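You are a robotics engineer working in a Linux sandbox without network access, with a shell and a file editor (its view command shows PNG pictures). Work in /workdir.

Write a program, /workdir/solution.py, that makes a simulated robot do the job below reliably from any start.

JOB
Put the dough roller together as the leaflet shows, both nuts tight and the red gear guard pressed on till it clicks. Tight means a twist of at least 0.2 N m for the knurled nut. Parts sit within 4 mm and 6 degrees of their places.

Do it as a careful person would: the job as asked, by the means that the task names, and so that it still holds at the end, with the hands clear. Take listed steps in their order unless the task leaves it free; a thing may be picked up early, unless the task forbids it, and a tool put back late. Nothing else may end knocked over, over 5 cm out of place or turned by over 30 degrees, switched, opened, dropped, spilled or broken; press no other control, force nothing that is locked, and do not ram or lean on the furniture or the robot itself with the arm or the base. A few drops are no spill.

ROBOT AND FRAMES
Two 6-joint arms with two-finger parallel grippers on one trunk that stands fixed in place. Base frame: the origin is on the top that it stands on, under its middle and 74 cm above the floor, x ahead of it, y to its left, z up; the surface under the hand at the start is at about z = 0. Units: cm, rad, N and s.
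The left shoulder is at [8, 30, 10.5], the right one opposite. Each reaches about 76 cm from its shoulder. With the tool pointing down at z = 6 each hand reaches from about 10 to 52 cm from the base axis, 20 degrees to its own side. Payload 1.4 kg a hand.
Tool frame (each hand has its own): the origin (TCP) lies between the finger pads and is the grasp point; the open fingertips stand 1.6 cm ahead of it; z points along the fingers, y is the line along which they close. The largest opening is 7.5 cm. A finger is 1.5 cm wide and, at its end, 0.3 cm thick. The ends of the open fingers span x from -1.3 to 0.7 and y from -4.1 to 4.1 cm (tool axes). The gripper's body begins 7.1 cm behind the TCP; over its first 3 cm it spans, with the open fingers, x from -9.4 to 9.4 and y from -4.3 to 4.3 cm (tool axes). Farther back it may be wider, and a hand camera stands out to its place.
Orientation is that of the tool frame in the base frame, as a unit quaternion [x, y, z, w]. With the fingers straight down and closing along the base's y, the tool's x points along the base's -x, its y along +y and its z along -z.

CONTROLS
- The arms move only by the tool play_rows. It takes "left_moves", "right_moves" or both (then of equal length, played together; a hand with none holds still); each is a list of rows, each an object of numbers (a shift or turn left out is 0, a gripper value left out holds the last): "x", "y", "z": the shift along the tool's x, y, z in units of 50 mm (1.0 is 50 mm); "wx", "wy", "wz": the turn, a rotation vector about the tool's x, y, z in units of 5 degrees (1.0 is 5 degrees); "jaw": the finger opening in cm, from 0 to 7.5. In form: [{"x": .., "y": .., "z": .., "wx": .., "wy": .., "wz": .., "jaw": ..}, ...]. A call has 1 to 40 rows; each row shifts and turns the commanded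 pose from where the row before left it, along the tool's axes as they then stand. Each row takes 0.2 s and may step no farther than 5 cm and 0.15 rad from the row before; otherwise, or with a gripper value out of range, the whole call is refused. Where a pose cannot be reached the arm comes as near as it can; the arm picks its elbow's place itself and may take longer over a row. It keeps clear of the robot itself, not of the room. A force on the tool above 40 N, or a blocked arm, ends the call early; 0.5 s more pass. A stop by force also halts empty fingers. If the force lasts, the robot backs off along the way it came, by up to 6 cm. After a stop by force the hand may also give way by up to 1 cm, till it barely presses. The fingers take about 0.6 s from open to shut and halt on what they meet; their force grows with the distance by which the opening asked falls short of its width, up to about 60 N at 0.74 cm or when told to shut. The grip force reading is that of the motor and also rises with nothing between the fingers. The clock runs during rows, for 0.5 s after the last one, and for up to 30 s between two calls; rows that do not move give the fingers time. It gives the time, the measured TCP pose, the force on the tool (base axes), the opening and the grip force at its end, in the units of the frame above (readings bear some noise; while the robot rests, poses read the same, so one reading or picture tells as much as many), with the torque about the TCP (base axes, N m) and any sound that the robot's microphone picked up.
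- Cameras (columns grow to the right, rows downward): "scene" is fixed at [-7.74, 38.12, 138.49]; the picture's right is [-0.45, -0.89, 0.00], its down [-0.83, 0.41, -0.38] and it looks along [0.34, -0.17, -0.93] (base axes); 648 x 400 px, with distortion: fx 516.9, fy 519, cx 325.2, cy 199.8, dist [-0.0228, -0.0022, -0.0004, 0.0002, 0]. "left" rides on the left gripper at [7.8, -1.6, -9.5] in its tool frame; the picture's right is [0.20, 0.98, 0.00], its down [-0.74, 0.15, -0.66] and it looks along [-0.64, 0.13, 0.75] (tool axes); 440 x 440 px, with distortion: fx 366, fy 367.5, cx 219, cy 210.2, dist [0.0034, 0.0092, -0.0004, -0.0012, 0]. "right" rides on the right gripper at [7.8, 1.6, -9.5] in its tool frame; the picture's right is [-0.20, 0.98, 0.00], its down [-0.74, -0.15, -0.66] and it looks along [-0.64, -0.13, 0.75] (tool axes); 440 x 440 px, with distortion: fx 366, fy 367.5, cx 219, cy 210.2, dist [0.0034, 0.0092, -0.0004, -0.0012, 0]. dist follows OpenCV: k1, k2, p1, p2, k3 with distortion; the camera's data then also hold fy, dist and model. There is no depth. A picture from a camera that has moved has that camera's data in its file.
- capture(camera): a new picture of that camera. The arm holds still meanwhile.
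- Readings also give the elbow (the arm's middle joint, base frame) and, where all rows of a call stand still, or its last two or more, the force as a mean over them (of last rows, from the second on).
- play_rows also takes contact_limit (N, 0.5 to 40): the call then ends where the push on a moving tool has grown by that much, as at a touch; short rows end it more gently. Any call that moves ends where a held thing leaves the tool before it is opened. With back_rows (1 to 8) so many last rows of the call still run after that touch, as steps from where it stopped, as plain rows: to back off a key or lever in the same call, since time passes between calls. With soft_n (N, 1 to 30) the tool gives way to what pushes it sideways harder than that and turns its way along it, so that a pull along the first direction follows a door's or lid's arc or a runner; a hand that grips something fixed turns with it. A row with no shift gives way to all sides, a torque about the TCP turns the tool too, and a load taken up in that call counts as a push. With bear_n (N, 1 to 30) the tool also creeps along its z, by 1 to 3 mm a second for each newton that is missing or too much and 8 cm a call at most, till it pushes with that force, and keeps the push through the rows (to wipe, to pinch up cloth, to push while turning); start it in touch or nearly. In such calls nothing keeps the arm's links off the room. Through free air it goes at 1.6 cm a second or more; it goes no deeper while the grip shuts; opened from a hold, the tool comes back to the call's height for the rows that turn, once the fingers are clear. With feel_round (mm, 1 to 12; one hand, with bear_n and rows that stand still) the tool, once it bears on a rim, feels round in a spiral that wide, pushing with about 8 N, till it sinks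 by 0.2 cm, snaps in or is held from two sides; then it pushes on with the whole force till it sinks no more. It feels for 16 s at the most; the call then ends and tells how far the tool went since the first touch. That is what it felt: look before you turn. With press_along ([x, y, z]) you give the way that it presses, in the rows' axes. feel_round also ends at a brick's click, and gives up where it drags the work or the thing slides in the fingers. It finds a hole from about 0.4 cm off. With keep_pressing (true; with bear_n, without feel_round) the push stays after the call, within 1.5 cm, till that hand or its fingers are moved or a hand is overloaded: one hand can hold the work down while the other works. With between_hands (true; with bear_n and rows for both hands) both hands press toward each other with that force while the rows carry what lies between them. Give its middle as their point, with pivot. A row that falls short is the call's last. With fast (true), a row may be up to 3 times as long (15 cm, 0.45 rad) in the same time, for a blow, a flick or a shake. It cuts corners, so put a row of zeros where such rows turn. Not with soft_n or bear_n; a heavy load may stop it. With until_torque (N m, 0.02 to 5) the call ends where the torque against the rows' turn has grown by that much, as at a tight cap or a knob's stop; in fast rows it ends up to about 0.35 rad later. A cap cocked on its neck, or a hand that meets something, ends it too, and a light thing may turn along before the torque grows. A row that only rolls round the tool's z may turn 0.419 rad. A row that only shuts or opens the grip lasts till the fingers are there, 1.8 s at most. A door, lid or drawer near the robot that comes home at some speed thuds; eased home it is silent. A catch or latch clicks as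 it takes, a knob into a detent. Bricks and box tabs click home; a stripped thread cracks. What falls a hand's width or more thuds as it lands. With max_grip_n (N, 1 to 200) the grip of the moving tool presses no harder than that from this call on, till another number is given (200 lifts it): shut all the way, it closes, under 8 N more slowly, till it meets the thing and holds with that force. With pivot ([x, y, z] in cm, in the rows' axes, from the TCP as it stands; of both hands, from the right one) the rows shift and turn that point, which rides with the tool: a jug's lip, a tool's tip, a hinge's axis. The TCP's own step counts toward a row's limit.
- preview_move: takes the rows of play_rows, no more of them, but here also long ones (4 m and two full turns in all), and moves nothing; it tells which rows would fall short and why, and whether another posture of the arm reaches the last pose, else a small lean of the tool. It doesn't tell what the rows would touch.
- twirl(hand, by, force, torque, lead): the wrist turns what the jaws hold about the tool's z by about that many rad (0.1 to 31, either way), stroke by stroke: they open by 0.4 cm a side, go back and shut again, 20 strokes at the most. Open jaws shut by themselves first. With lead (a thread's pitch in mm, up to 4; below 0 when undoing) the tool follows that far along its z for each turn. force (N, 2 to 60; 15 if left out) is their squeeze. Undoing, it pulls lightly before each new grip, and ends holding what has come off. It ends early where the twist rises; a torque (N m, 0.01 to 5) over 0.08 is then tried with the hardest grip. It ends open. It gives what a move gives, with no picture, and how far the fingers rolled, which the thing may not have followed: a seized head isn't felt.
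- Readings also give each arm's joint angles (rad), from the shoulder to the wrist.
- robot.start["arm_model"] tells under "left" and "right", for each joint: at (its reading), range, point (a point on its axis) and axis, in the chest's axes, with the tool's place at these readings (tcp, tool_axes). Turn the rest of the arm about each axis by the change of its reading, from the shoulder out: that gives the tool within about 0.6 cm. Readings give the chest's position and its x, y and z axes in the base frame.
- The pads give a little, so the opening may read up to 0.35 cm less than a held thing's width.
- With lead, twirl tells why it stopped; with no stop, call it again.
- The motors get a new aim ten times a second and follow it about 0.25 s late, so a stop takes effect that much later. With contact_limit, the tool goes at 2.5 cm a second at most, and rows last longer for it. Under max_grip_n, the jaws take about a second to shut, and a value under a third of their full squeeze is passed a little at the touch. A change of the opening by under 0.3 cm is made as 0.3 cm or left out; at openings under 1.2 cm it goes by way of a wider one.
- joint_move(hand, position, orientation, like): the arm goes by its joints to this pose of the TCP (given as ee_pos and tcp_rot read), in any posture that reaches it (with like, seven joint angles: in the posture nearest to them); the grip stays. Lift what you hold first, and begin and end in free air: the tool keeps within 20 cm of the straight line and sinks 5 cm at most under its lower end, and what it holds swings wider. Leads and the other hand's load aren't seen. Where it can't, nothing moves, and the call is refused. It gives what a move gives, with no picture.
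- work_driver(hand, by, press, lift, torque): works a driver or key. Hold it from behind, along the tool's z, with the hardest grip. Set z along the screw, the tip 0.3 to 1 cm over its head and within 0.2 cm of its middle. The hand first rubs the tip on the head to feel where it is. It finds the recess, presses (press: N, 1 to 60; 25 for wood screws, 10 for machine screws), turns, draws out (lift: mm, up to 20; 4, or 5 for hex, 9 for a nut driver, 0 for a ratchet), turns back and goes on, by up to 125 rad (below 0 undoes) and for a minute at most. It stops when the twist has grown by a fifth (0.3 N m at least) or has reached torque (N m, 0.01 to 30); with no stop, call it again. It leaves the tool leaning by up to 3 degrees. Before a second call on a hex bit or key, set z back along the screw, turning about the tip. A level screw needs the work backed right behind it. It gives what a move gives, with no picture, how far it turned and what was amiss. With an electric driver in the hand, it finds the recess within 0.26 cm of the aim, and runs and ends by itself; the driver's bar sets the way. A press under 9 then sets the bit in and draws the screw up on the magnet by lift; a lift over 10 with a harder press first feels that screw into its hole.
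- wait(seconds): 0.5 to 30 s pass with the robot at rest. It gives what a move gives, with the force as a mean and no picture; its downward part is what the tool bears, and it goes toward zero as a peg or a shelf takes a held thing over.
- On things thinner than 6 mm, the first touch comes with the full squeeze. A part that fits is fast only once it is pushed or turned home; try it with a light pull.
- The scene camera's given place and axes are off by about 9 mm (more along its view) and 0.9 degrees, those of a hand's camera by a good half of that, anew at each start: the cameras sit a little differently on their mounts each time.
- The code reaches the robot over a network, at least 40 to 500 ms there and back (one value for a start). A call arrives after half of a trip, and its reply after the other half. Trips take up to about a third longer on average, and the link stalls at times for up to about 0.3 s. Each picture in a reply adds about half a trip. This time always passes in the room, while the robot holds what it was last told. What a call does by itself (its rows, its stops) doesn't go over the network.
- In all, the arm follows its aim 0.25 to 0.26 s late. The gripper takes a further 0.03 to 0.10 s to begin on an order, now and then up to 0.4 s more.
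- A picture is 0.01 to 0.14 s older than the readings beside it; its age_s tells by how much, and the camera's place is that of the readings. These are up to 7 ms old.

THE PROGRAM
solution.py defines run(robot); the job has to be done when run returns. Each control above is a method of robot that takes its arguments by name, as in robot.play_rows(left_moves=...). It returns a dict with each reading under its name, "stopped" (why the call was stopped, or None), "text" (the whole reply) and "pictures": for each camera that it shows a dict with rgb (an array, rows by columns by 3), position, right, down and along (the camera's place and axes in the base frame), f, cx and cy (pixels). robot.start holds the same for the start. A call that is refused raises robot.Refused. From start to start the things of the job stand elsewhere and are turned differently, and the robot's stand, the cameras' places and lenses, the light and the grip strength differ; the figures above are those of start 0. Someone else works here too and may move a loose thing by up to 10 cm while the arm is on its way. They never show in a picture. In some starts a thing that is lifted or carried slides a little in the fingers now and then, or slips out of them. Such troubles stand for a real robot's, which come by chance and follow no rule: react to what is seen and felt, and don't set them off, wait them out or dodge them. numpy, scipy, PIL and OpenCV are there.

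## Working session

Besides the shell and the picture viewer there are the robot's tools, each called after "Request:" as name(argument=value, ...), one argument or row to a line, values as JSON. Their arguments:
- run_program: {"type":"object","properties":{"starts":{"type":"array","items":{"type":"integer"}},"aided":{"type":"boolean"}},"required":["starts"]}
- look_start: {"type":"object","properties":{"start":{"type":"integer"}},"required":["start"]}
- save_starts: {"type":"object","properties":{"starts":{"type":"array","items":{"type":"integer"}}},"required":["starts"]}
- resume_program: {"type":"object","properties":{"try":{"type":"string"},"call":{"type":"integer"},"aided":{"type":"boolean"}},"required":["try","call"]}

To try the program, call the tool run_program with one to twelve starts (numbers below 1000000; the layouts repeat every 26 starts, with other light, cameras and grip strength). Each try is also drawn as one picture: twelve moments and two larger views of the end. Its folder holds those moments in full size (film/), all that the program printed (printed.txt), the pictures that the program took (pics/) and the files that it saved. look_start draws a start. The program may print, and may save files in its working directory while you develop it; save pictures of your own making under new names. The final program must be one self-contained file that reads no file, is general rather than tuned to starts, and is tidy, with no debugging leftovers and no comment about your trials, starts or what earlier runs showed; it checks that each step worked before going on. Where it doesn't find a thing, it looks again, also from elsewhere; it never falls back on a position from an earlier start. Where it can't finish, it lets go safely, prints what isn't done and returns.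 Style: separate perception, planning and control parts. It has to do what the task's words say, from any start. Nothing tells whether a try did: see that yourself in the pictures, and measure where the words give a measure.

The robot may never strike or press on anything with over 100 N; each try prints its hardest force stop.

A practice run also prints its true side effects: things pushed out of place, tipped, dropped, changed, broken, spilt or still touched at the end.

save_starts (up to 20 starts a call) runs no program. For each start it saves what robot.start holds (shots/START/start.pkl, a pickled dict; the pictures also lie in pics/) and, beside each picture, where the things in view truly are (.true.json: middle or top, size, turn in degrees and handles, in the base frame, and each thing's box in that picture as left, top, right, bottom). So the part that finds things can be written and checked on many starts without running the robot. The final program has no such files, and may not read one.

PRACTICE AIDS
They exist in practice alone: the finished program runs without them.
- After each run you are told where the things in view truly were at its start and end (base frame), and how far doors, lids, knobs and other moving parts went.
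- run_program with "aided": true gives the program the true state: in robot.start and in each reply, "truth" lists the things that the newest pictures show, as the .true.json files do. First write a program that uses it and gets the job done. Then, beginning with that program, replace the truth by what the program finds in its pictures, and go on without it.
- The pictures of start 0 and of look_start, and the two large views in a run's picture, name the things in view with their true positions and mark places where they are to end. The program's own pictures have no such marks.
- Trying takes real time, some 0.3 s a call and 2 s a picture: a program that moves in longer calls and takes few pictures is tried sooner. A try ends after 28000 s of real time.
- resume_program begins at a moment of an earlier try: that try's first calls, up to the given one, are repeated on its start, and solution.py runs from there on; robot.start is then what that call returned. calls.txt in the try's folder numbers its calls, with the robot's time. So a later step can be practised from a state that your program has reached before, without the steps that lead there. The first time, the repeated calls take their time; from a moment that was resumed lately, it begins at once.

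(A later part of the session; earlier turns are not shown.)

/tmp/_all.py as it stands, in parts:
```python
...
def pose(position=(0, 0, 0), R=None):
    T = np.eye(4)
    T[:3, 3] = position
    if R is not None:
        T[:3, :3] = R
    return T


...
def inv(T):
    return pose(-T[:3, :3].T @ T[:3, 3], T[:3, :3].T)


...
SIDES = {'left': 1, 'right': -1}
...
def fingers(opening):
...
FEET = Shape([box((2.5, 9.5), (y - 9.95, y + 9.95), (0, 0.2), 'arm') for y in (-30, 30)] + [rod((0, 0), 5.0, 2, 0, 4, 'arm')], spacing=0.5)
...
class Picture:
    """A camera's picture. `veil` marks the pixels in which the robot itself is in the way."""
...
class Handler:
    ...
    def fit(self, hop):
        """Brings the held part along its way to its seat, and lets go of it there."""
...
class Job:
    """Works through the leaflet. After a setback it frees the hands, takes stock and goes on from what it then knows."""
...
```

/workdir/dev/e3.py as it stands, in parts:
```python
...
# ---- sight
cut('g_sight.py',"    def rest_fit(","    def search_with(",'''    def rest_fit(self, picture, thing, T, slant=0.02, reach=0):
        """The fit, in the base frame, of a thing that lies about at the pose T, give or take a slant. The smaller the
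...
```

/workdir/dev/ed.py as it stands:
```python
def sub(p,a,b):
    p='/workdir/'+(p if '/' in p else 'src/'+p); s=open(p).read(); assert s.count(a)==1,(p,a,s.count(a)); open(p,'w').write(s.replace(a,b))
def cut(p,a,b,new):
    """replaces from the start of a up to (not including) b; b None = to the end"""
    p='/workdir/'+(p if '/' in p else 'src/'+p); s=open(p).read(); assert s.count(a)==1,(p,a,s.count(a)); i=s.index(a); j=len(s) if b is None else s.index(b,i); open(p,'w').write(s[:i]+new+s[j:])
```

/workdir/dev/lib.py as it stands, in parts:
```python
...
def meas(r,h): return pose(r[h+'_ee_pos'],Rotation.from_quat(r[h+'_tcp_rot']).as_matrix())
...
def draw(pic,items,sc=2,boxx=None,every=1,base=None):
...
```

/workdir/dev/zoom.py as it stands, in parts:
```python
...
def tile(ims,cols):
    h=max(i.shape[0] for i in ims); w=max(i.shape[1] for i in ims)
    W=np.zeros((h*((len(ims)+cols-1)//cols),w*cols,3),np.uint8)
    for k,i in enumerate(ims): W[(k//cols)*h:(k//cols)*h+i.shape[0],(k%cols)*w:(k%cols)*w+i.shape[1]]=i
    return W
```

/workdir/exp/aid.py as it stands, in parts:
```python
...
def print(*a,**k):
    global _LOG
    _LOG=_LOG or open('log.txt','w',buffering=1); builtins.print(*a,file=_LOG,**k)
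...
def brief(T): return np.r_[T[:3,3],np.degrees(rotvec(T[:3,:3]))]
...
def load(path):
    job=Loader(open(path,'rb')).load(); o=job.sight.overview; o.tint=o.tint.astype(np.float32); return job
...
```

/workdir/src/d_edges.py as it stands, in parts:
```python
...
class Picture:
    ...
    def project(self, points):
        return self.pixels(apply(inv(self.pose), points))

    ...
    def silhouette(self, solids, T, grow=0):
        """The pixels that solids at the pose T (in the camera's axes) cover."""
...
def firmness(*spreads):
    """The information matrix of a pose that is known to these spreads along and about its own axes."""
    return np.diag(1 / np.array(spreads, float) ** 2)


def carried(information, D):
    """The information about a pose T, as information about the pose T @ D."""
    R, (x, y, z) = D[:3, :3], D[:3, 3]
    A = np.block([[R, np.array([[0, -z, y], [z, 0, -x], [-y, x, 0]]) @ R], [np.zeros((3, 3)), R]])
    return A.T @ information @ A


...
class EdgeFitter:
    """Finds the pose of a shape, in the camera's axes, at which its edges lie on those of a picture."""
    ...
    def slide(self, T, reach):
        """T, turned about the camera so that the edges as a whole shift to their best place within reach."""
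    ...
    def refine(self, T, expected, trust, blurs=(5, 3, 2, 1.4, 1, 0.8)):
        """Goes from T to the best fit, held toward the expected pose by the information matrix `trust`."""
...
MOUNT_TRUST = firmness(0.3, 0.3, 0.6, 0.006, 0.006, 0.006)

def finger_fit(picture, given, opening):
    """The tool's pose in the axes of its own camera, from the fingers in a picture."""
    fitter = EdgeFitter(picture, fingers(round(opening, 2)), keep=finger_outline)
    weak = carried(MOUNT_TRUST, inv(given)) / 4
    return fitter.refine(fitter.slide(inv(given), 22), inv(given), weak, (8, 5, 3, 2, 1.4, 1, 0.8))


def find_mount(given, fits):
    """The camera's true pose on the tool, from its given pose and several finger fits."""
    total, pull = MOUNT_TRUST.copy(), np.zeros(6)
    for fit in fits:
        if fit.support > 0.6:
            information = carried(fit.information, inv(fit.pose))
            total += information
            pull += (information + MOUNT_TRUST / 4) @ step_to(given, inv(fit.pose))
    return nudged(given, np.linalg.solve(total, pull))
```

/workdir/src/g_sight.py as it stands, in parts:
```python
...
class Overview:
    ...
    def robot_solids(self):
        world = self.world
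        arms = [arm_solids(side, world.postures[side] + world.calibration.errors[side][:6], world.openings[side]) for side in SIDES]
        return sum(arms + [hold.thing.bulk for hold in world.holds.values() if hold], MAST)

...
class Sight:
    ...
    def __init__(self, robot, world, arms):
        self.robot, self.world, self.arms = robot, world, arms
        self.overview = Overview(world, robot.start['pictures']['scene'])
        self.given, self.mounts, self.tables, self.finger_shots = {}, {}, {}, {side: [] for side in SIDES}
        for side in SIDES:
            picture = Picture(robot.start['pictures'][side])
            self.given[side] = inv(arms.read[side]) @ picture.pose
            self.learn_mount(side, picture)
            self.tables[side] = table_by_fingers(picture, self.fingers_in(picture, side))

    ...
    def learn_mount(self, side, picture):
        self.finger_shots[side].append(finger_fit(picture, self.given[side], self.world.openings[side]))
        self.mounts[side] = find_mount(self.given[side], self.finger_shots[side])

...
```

View /tmp/m.png

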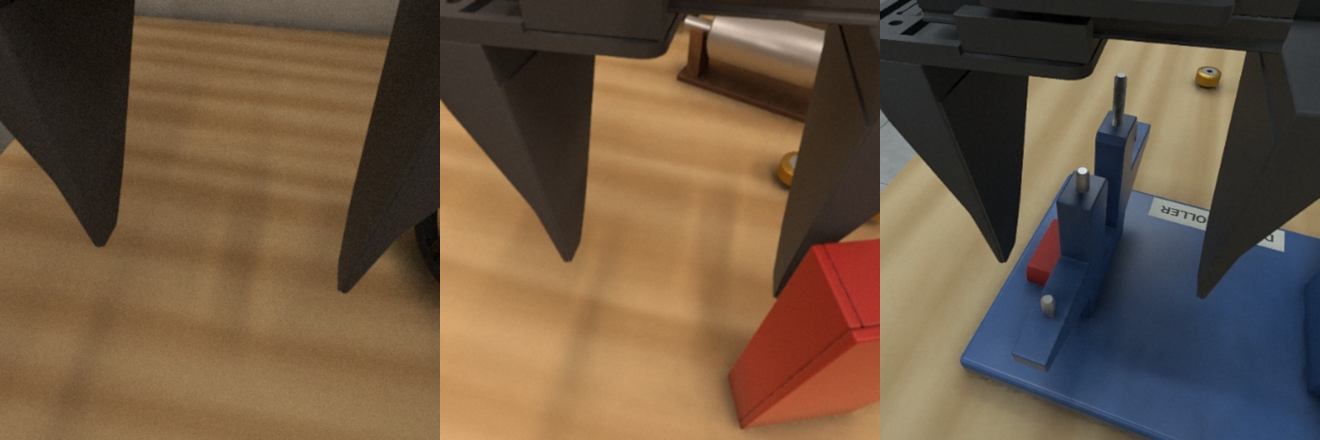

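```bash
cd /workdir/dev && cat > _t.py <<'E'
from st import *
class R:
    class Refused(Exception): pass
ims=[]
for n,s in((1032,'left'),(1065,'right'),(1029,'left')):
    r=R(); r.start=pickle.load(open(f'/workdir/shots/{n}/start.pkl','rb'))
    job=Job(r); S=job.sight; p=Picture(r.start['pictures'][s]); fit=S.finger_shots[s][0]
    print(n,p.focal,p.centre,p.lens,brief(S.given[s]),job.world.openings[s],fit.support,fit.count,brief(inv(S.given[s])@inv(fit.pose)))
    sh=fingers(7.5)
    ims+=[draw(p,[(sh,inv(S.given[s]))],1.1),draw(p,[(sh,fit.pose)],1.1)]
cv2.imwrite('/tmp/m.png',tile([ims[k] for k in(0,2,4,1,3,5)],3))
F=[]
for d in glob.glob('/workdir/shots/*/start.pkl'):
    st=pickle.load(open(d,'rb'))
    for s in SIDES:
        p=Picture(st['pictures'][s]); F.append(np.r_[p.focal[0],p.centre,p.lens[:2],(inv(meas(st,s))@p.pose)[:3,3]*[1,SIDES[s],1]])
print(np.percentile(F,[0,2,10,50,90,98,100],axis=0))
E
python _t.py
```

```text
1032 [366.  367.5] [219.  210.2] [ 0.003  0.009 -0.    -0.001  0.   ] [  7.814  -1.512  -9.457 -34.519 -28.052  74.656] 7.51 0.4189906583885942 211 [-0.702 -0.501 -0.015 -0.456  0.183 -1.243]
1065 [366.  367.5] [219.  210.2] [ 0.003  0.009 -0.    -0.001  0.   ] [  7.8     1.608  -9.501 -29.451 -36.252  96.735] 7.5 0.4297361758100161 206 [-0.258 -0.152  0.542 -0.311 -0.234  0.221]
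1029 [366.  367.5] [219.  210.2] [ 0.003  0.009 -0.    -0.001  0.   ] [  7.827  -1.661  -9.508 -34.274 -27.937  74.766] 7.49 0.7025818197371742 220 [ 0.441 -0.018 -0.113 -0.313  0.083  0.006]
[[366.    219.    210.2     0.003   0.009   7.38   -1.752  -9.534]
 [366.    219.    210.2     0.003   0.009   7.666  -1.738  -9.514]
 [366.    219.    210.2     0.003   0.009   7.692  -1.698  -9.495]
 [366.    219.    210.2     0.003   0.009   7.792  -1.616  -9.473]
 [366.    219.    210.2     0.003   0.009   7.85   -1.548  -9.454]
 [366.    219.    210.2     0.003   0.009   7.885  -1.512  -9.4  ]
 [366.    219.    210.2     0.003   0.009   7.929  -1.477  -9.123]]
```

View /tmp/m.png

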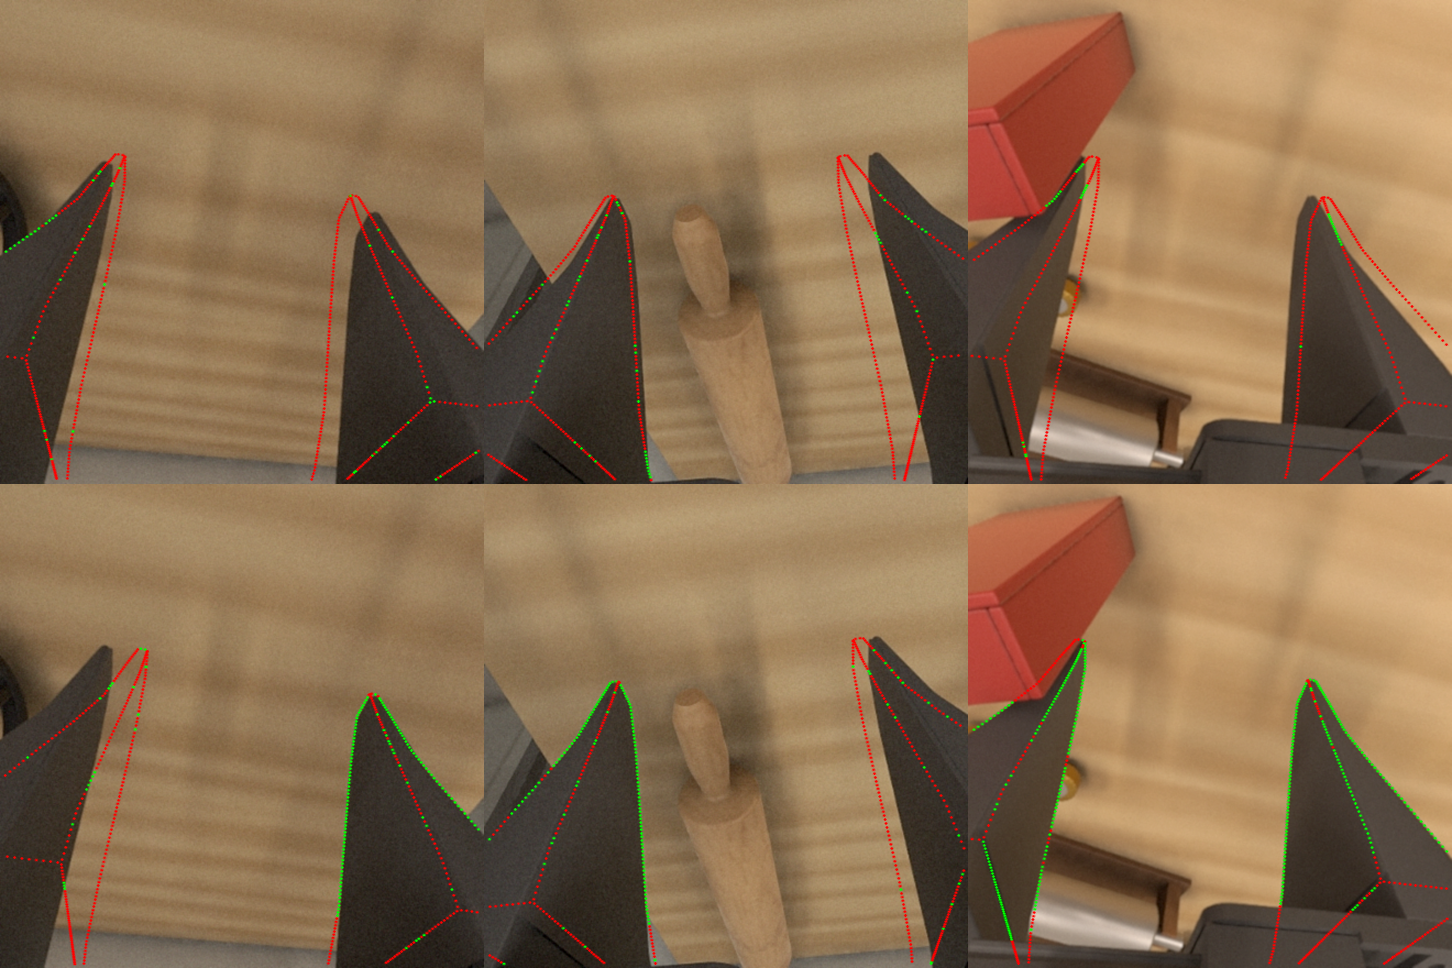

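```bash
cd /workdir/dev && cat > _e.py <<'E'
from ed import *
cut('d_edges.py','def finger_fit(picture, given, opening):','def find_mount(','''def finger_fit(picture, given, opening, guess):
    """The tool's pose in the axes of its own camera, from the fingers in a picture. The camera may sit nearer to them
    or farther off than guessed."""
    fitter, fits = EdgeFitter(picture, fingers(round(opening, 2)), keep=finger_outline), []
    weak = carried(MOUNT_TRUST, inv(given)) / 4
    for nearer in (0, 0.8, -0.8, 1.6, -1.6, 2.4, -2.4):
        if not fits or fits[-1].support < 0.7:
            start = fitter.slide(inv(guess @ pose(nearer * Z)), 40)
            fits.append(fitter.refine(start, inv(given), weak, (8, 5, 3, 2, 1.4, 1, 0.8)))
    return max(fits, key=lambda fit: fit.support)


''')
sub('g_sight.py','self.given[side] = inv(arms.read[side]) @ picture.pose','self.given[side] = self.mounts[side] = inv(arms.read[side]) @ picture.pose')
sub('g_sight.py','finger_fit(picture, self.given[side], self.world.openings[side]))','finger_fit(picture, self.given[side], self.world.openings[side], self.mounts[side]))')
E
python _e.py; cat > _t.py <<'E'
from st import *
class R:
    class Refused(Exception): pass
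M=[]; G=[]
for d in sorted(glob.glob('/workdir/shots/*/start.pkl'))[int(sys.argv[1])::2]:
    r=R(); r.start=pickle.load(open(d,'rb')); n=d.split('/')[-2]
    t=time.time(); job=Job(r); S=job.sight
    for s in SIDES:
        M.append(np.r_[brief(inv(S.given[s])@S.mounts[s]),S.finger_shots[s][0].support])
        if M[-1][6]<.72 or abs(M[-1][2])>1.2 or np.abs(M[-1][:2]).max()>0.8: print(n,s,M[-1].round(2))
    p=S.overview.picture; g=Picture(r.start['pictures']['scene']); p.veil=p.silhouette(S.overview.robot_solids(),inv(p.pose))
    T=inv(p.pose); fit=EdgeFitter(p,FEET).refine(T,T,firmness(*[1e-5]*6),(0.8,))
    G.append(np.r_[p.project(np.zeros(3))-g.project(np.zeros(3)),fit.support,fit.count])
    if fit.support<.55 or np.abs(G[-1][:2]).max()>14: print(n,'scene',G[-1].round(2))
print(np.percentile(M,[0,5,50,95,100],axis=0).round(2),np.std(M,0)); print(np.percentile(G,[0,5,50,95,100],axis=0).round(2),np.std(G,0))
E
(python _t.py 0 > /tmp/a.txt 2>&1 &  python _t.py 1 > /tmp/b.txt 2>&1; wait); cat /tmp/a.txt /tmp/b.txt
```

```text
1005 right [ 0.42 -0.06  1.23 -0.22  0.   -0.29  0.82]
1009 right [ 0.16 -0.16  1.36 -0.16  0.01  0.05  0.82]
1009 scene [-11.64 -16.41   0.73 226.  ]
1011 right [-0.01 -0.51  1.43 -0.03 -0.12  0.01  0.82]
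1019 right [ 0.41 -0.54  1.33 -0.01 -0.12 -0.15  0.81]
1023 left [ 0.21  0.17 -1.69  0.09  0.01  0.1   0.85]
1027 right [ 0.29 -0.68  1.26  0.41  0.09 -0.05  0.82]
1029 left [ 0.44 -0.   -0.11 -0.22  0.1   0.    0.7 ]
1037 left [ 0.81  0.23  0.27 -0.4   0.23 -0.17  0.79]
1039 right [ 0.84 -0.17  0.13 -0.02  0.25  0.22  0.83]
1043 right [-0.24 -0.8  -0.35 -0.15  0.06  0.07  0.75]
1060 right [-0.43  0.16  1.33 -0.74 -0.13  0.09  0.84]
1062 right [ 0.41 -0.91 -0.2   0.24  0.17 -0.29  0.83]
28 right [-0.22 -0.21 -1.33  0.01 -0.04  0.02  0.82]
33 left [ 0.53 -0.39  1.45 -0.08  0.04  0.35  0.86]
[[-0.74 -0.91 -1.69 -0.74 -0.35 -0.71  0.7 ]
 [-0.49 -0.59 -0.81 -0.39 -0.19 -0.45  0.78]
 [ 0.04 -0.04 -0.01 -0.02  0.03  0.01  0.82]
 [ 0.54  0.38  1.23  0.41  0.26  0.48  0.85]
 [ 0.84  0.67  1.45  0.52  0.39  0.66  0.86]] [0.315 0.31  0.575 0.223 0.142 0.29  0.025]
[[-11.64 -16.41   0.68 172.  ]
 [ -9.24  -7.63   0.69 200.  ]
 [ -2.39  -0.4    0.74 296.  ]
 [  6.64   9.65   0.77 383.  ]
 [  8.72  11.51   0.77 385.  ]] [ 4.627  5.513  0.021 54.102]
1008 right [-0.1  -0.   -1.37  0.24 -0.25 -0.19  0.84]
1032 left [-0.15 -0.55  1.69  0.16  0.13 -0.58  0.83]
1032 right [ 0.83  0.3   0.16 -0.46  0.06 -0.19  0.84]
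1034 left [-0.16 -0.31 -1.28 -0.03  0.13 -0.47  0.8 ]
1049 right [ 0.01 -0.09  1.34  0.15  0.02 -0.11  0.81]
1063 scene [ 14.97   1.76   0.7  329.  ]
1065 right [-0.48 -0.18  1.31 -0.01 -0.13 -0.01  0.81]
14 left [ 0.66  0.05  1.25 -0.36  0.08 -0.15  0.81]
18 left [-0.2  -0.05  1.42 -0.18 -0.1  -0.21  0.84]
23 right [ 0.01 -0.25  1.33  0.17  0.14  0.31  0.81]
23 scene [  6.1  -15.56   0.76 293.  ]
6 right [-0.45 -0.23  1.22  0.19 -0.18 -0.43  0.83]
[[-0.75 -0.75 -1.37 -0.52 -0.44 -0.61  0.75]
 [-0.48 -0.58 -0.88 -0.36 -0.26 -0.48  0.78]
 [ 0.02 -0.14  0.08  0.03  0.   -0.05  0.82]
 [ 0.64  0.31  1.23  0.31  0.28  0.39  0.85]
 [ 0.83  0.54  1.69  0.48  0.5   0.63  0.85]] [0.316 0.271 0.619 0.196 0.169 0.267 0.023]
[[ -9.5  -15.56   0.68 150.  ]
 [ -8.26  -8.2    0.7  200.9 ]
 [ -0.4   -0.43   0.74 291.  ]
 [  6.11   7.65   0.77 371.4 ]
 [ 14.97  12.2    0.78 382.  ]] [ 4.559  5.541  0.02  50.331]
```

```bash
cd /workdir && ls && cat mk.sh && wc -l src/*.py exp/aid.py && cat exp/aid.py
```

```text
dev
exp
mk.sh
old
pics
resume.txt
runs
shots
solution.py
src
start0
#!/bin/sh
# mk.sh [final]: builds solution.py from src (with the dev spy unless "final")
cd /workdir
if [ "$1" = final ]; then cat src/*.py > solution.py; else cat src/*.py exp/aid.py > solution.py; fi
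python -c "import solution" && wc -l solution.py
   246 src/a_geometry.py
   163 src/b_kinematics.py
   265 src/c_parts.py
   229 src/d_edges.py
   196 src/d_tints.py
    87 src/e_calibration.py
   115 src/f_world.py
   257 src/g_sight.py
   229 src/h_space.py
   264 src/i_grips.py
   205 src/j_arms.py
   176 src/k_scout.py
   219 src/l_handler.py
   135 src/m_job.py
   138 exp/aid.py
  2924 total


# ---------------- dev only ----------------
import pickle, time, traceback, os, builtins, glob
_LOG=None
def print(*a,**k):
    global _LOG
    _LOG=_LOG or open('log.txt','w',buffering=1); builtins.print(*a,file=_LOG,**k)
np.set_printoptions(precision=2, suppress=True, linewidth=220)
cv2.setNumThreads(1)
class Spy:
    def __init__(s,robot): s.r=robot; s.start=robot.start; s.Refused=robot.Refused; s.n=0; s.loud=False; s.pics=0; s.t=0; s.last=robot.start
    def __getattr__(s,name):
        def f(**k):
            s.n+=1; r=getattr(s.r,name)(**k); s.t=r.get('time',s.t); s.pics+=len(r.get('pictures') or ())
            if name!='capture': s.last=r
            extra={a:v for a,v in r.items() if not a.startswith(('left_','right_','chest','truth','pict','text','time','stopped','taken','stops')) and 'allow' not in a}
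            if name!='capture' and (r['stopped'] or extra or s.loud or name!='play_rows' or 'until_torque' in k or 'max_grip_n' in k):
                h='left' if 'left_moves' in k or k.get('hand')=='left' else 'right'
                print(f'  #{s.n} {h[0]}',{a:v for a,v in k.items() if 'moves' not in a},'STOP:'+str(r['stopped']).replace('the force on the tool changed by as much as was asked','touch').replace('stopped in ','').split('; the commanded')[0][:120] if r['stopped'] else '',r[h+'_ee_pos'],'F',r[h+'_contact_force'],'M',r[h+'_wrist_torque'],'o',r[h+'_opening'],str(extra)[:200] if extra else '')
            return r
        return f
SPY=None
def brief(T): return np.r_[T[:3,3],np.degrees(rotvec(T[:3,:3]))]
def lies(T): return np.r_[T[:3,3],np.degrees([yaw_of(T),tilt_of(T)])].round(1)
def spy_on(cls,name,show,before=None):
    old=getattr(cls,name)
    def new(self,*a,**k):
        if before: before(self,*a)
        out=old(self,*a,**k)
        if show: show(self,out,*a)
        return out
    setattr(cls,name,new)
CPU=collections.Counter()
def timed(owner,name):
    old=getattr(owner,name) if owner else globals()[name]
    def new(*a,**k):
        t=time.process_time()
        try: return old(*a,**k)
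        finally: CPU[name]+=time.process_time()-t
    setattr(owner,name,new) if owner else globals().__setitem__(name,new)
for o,n in ((None,'find_path'),(None,'best_hop'),(None,'viewpoint'),(None,'about_to_be_shut_in'),(None,'longest_stroke'),(None,'parking'),(Overview,'add'),(Overview,'take_stock'),(Sight,'look'),(Sight,'frame_in'),(Sight,'held_in'),(Sight,'recognise'),(Sight,'thing_in'),(Calibration,'solve'),(GripPlanner,'__init__')): timed(o,n)
LASTFIT=[None]; FITS=[]
def _fit(f,out,*a): LASTFIT[0]=out; FITS.append((f,out))
spy_on(EdgeFitter,'refine',_fit)
def sup(): return '%.2f/%d'%max((f.support,f.count) for _,f in FITS) if FITS else '-'
def clear(*a): FITS.clear()
OVER={}
def overlay(pic,items):
    key=id(pic)
    if OVER.get('key')!=key or OVER['n']!=SPY.n: OVER.update(key=key,n=SPY.n,im=cv2.resize((255*(pic.rgb[...,::-1]/255.)**0.8).astype(np.uint8),None,fx=2,fy=2,interpolation=cv2.INTER_CUBIC))
    im=OVER['im']
    for f,T in items:
        i=f.in_view(T)
        if not len(i): continue
        uv,n=f.layout(T,i); d,w=f.offsets(uv,n,1.0)
        for (u,v),ww in zip((uv+.5)*2-.5,w): cv2.circle(im,(int(u*16),int(v*16)),12,(0,255,0) if ww>.4 else (0,0,255),-1,cv2.LINE_AA,4)
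    os.makedirs('ov',exist_ok=True); cv2.imwrite(f'ov/{SPY.n}.jpg',im,[1,80])
def ov(s,p,t): overlay(p,[(s.fitter(p,t),p.local(t.pose))])
def show_held(s,out,p):
    h=s.world.holds[p.side]; print(f'  #{SPY.n} held {out} {sup()}',brief(h.pose)); ov(s,p,h.thing)
def show_thing(s,out,p,t,*a): print(f'  #{SPY.n} thing {t.kind.name} {out} {sup()}',lies(t.pose)); ov(s,p,t)
def show_rec(s,out,p,f,t): out,plain=out; print(f'  #{SPY.n} recognise {t.kind.name} {out is not None} {sup()}','' if plain else 'UNFACED',lies(t.pose if out is None else out),'' if out is None or t.kind.lie_alike(out,t.pose) else 'UNLIKE'); overlay(p,[(s.fitter(p,t),p.local(t.pose if out is None else out))])
def show_frame(s,out,p):
    SUP[0]=sup(); ov(s,p,Thing(FRAME,out) if 0 else s.world.frame)
    if not s.world.holds[p.side]: print(f'  #{SPY.n} frame {p.side[0]} {sup()}',lies(out))
SUP=['']
spy_on(Sight,'held_in',show_held,clear); spy_on(Sight,'thing_in',show_thing,clear); spy_on(Sight,'recognise',show_rec,clear); spy_on(Sight,'frame_in',show_frame,clear)
spy_on(Sight,'off_seat',lambda s,out,*a: print('     off_seat',None if out is None else lies(out) if a[1].kind is NUT else brief(out)))
spy_on(Handler,'misplacement',lambda s,out,side,place: print(f'     off z{place[2,3]:.1f}',out[0],f'{out[1]/DEG:.1f}deg frame {SUP[0]} F',s.arms.forces[side]))
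spy_on(Handler,'rejudge_distance',lambda h,out,side,l: out and print('     bias',h.world.holds[side].bias))
spy_on(World,'add',lambda w,out,k,T: print(f'  #{SPY.n} + {k.name}',lies(T)))
spy_on(World,'lose',lambda w,out,t: print(f'  #{SPY.n} - {t.kind.name}',lies(t.pose)))
spy_on(World,'drop',None,lambda w,side: print(f'  #{SPY.n} DROP {w.holds[side].thing.kind.name}',lies(w.holds[side].thing.pose),'in frame',lies(inv(w.frame.pose)@w.holds[side].thing.pose)))
spy_on(Arms,'tap',None,lambda a,side,T,way,depth,stir=0: print(f'  #{SPY.n+1} tap',stir or ''))
spy_on(Arms,'press_to_click',lambda a,out,side,d: print(f'  #{SPY.n} press {out}',a.read[side][:3,3]-P0[0],a.forces[side]),lambda a,side,d: P0.__setitem__(0,a.read[side][:3,3]))
P0=[0]
spy_on(Job,'carry',None,lambda j,h: print(f'== #{SPY.n} t{SPY.t:.0f} carry {h.thing.kind.name} {h.side} cost {h.cost:.1f} {"final" if h.final else "stop"} from',lies(h.start),'to',lies(h.goal),'grip',brief(h.grip.pose).round(1),h.grip.width))
spy_on(Handler,'tighten',None,lambda h,side,step,stroke: print(f'== #{SPY.n} t{SPY.t:.0f} tighten {side} {len(stroke)}'))
spy_on(Scout,'hunt',None,lambda s,k: print(f'== #{SPY.n} hunt {k.name}'))
spy_on(Job,'free_hands',None,lambda j,a: print(f'  #{SPY.n} free_hands',a))
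KINDS=[k for g in BY_SIZE for k in g]; FLAT=[s for g in STAGES for s in g]; STATIC=KINDS+FLAT+[g for k in KINDS for g in k.grips+k.turning]; SID={id(o):i for i,o in enumerate(STATIC)}
CLASSES={n:c for n,c in list(globals().items()) if isinstance(c,type) and n in 'Job World Arms Sight Scout Handler Overview Picture Calibration Thing Hold Hop Fit Grip View'.split()}
class Saver(pickle.Pickler):
    def persistent_id(s,o): return 'spy' if isinstance(o,Spy) else SID[id(o)] if id(o) in SID else 'c'+o.__name__ if isinstance(o,type) and CLASSES.get(o.__name__) is o else None
    def reducer_override(s,o): return (blank,(type(o),),{k:v for k,v in vars(o).items() if k not in('smooth','slope_x','slope_y','grain','edge_maps')}) if type(o).__name__ in CLASSES and not isinstance(o,type) else NotImplemented
import copyreg
def blank(c): return c.__new__(c)
blank=copyreg.__newobj__
class Loader(pickle.Unpickler):
    def persistent_load(s,i): return SPY if i=='spy' else STATIC[i] if isinstance(i,int) else CLASSES[i[1:]]
def save(job,*a):
    os.makedirs('st',exist_ok=True); o=job.sight.overview; t=o.tint; o.tint=t.astype(np.float16)
    with open(f'st/{SPY.n}.pkl','wb') as f: Saver(f).dump(job)
    o.tint=t; print(f'SAVED {SPY.n} t{SPY.t:.0f} cpu {time.process_time():.0f}')
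def load(path):
    job=Loader(open(path,'rb')).load(); o=job.sight.overview; o.tint=o.tint.astype(np.float32); return job
spy_on(Job,'advance',None,save)
spy_on(Arms,'settle',lambda a,out,side,T,*l: out>0.35 and print(f'  #{SPY.n} settle miss',a.world.tool(side)[:3,3]-T[:3,3],l,a.forces[side]))
spy_on(Arms,'feel_to',lambda a,out,side,T,*l: out and distance(a.world.tool(side),T)[0]>0.45 and print(f'  #{SPY.n} felt miss',a.world.tool(side)[:3,3]-T[:3,3],a.forces[side]))
class Enough(BaseException): pass
def _cap(job):
    if SPY.t>3400 or job.world.setbacks>=CAP_SETBACKS: raise Enough()
CAP_SETBACKS=16
spy_on(Job,'advance',None,_cap)
def traced(name):
    old=getattr(Job,name)
    def new(s,*a):
        try: return old(s,*a)
        except Setback: raise
        except Exception: print(traceback.format_exc()); builtins.print('BUG'); raise
    setattr(Job,name,new)
traced('advance'); traced('free_hands')
DROPPED=set()
def _sabotage(h,hop):
    if not os.path.exists('/workdir/sabotage.txt') or hop.step.kind not in SMALL_PARTS or hop.step.kind in DROPPED: return
    DROPPED.add(hop.step.kind); w,side=h.world,hop.side; hold=w.holds[side]; rng=np.random.default_rng(int(abs(w.frame.pose[0,3])*1000)+len(DROPPED))
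    seat=hop.step.kind.twin_nearest(hop.step.seat,inv(w.frame.pose)@hop.goal)
    for _ in range(40):
        at=np.array([rng.uniform(-5,5),rng.choice([-1,1])*rng.uniform(3.5,6),rng.uniform(11,15)]); P=seat.copy(); P[:3,3]=at; T=w.frame.pose@P@inv(hold.pose)
        q=eased(w,side,T)
        if q is not None and Surroundings(w,side).gaps(q[None],6.)[0]>1: break
    else: return
    h.arms.travel(side,q); print('SABOTAGE',at); w.holds[side]=None; h.arms.set_jaw(side,6); w.holds[side]=hold; h.arms.set_jaw(side,0)
spy_on(Handler,'fit',None,_sabotage)
spy_on(Scout,'found_on_base',lambda s,out,k: print(f'  #{SPY.n} found_on_base',out))
def run(robot):
    global SPY
    SPY=Spy(robot)
    try:
        if robot.start['time']>0.5:
            path=open('/workdir/resume.txt').read().strip(); SPY.n=int(path.split('/')[-1][:-4]); job=load(path); job.scout.survey=lambda: None
            job.arms.take(robot.start) if 'left_ee_pos' in robot.start else 0
        else: job=Job(SPY)
        job.run(); save(job)
    except Enough: print('Not done: gave up (dev)'); builtins.print('GAVE UP')
    except Exception: print(traceback.format_exc()); builtins.print('CRASH')
    print('END calls',SPY.n,'pics',SPY.pics,'t',SPY.t,'cpu',round(time.process_time()),{k:round(v) for k,v in CPU.items()})
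```

```bash
cd /workdir && ./mk.sh && ls sabotage.txt; grep -n "def frame_in\|def held_in\|def thing_in\|def recognise\|def off_seat\|def look\|def misplacement\|def rejudge_distance\|def found_on_base\|def hunt\|def fitter\|def add\b\|def add(" src/*.py; python -m pyflakes src/*.py 2>/dev/null | head -3; cat dev/sb.sh dev/lg.sh
```

```text
2924 solution.py
src/e_calibration.py:60:    def add(self, side, q, seen, information):
src/f_world.py:81:    def add(self, kind, T):
src/g_sight.py:36:    def add(self, shot):
src/g_sight.py:100:    def look(self, side):
src/g_sight.py:120:    def fitter(self, picture, thing):
src/g_sight.py:130:    def frame_in(self, picture):
src/g_sight.py:151:    def held_in(self, picture):
src/g_sight.py:180:    def thing_in(self, picture, thing, reaches=(0,), support=FOUND):
src/g_sight.py:209:    def recognise(self, picture, finder, thing):
src/g_sight.py:223:    def recognise_around(self, side, target):
src/g_sight.py:252:    def off_seat(self, side, step, thing, support=FOUND):
src/k_scout.py:147:    def found_on_base(self, kind):
src/k_scout.py:157:    def hunt(self, kind):
src/l_handler.py:89:    def misplacement(self, side, place):
src/l_handler.py:107:    def rejudge_distance(self, side, height):
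#!/bin/sh
for d in /workdir/runs/$1_start*; do printf "%s: " ${d##*start}; grep -a "SABOT\|Setback\|found_on_base\|BUG\|Error\|assembled\|Not done" $d/log.txt | sed 's/Setback: the //; s/Setback: //; s/#[0-9]* //; s/  */ /g' | cut -c1-60 | uniq -c | awk '{$1=($1>1?$1"x":""); printf "%s;",$0}'; echo; done
#!/bin/sh
# lg.sh run_dir [width]: setbacks with the carry before them
grep -a "^==\|Setback\|DROP\|END\|Not done\|assembled\|Traceback\|Error\|  #[0-9]* - " /workdir/runs/$1/log.txt | sed 's/ grip .*//; s/ {.*//; s/  */ /g' | awk '/^==/{h=$0;next}{if(h){print h;h=""};print}' | cut -c1-${2:-130}ls: cannot access 'sabotage.txt': No such file or directory
```

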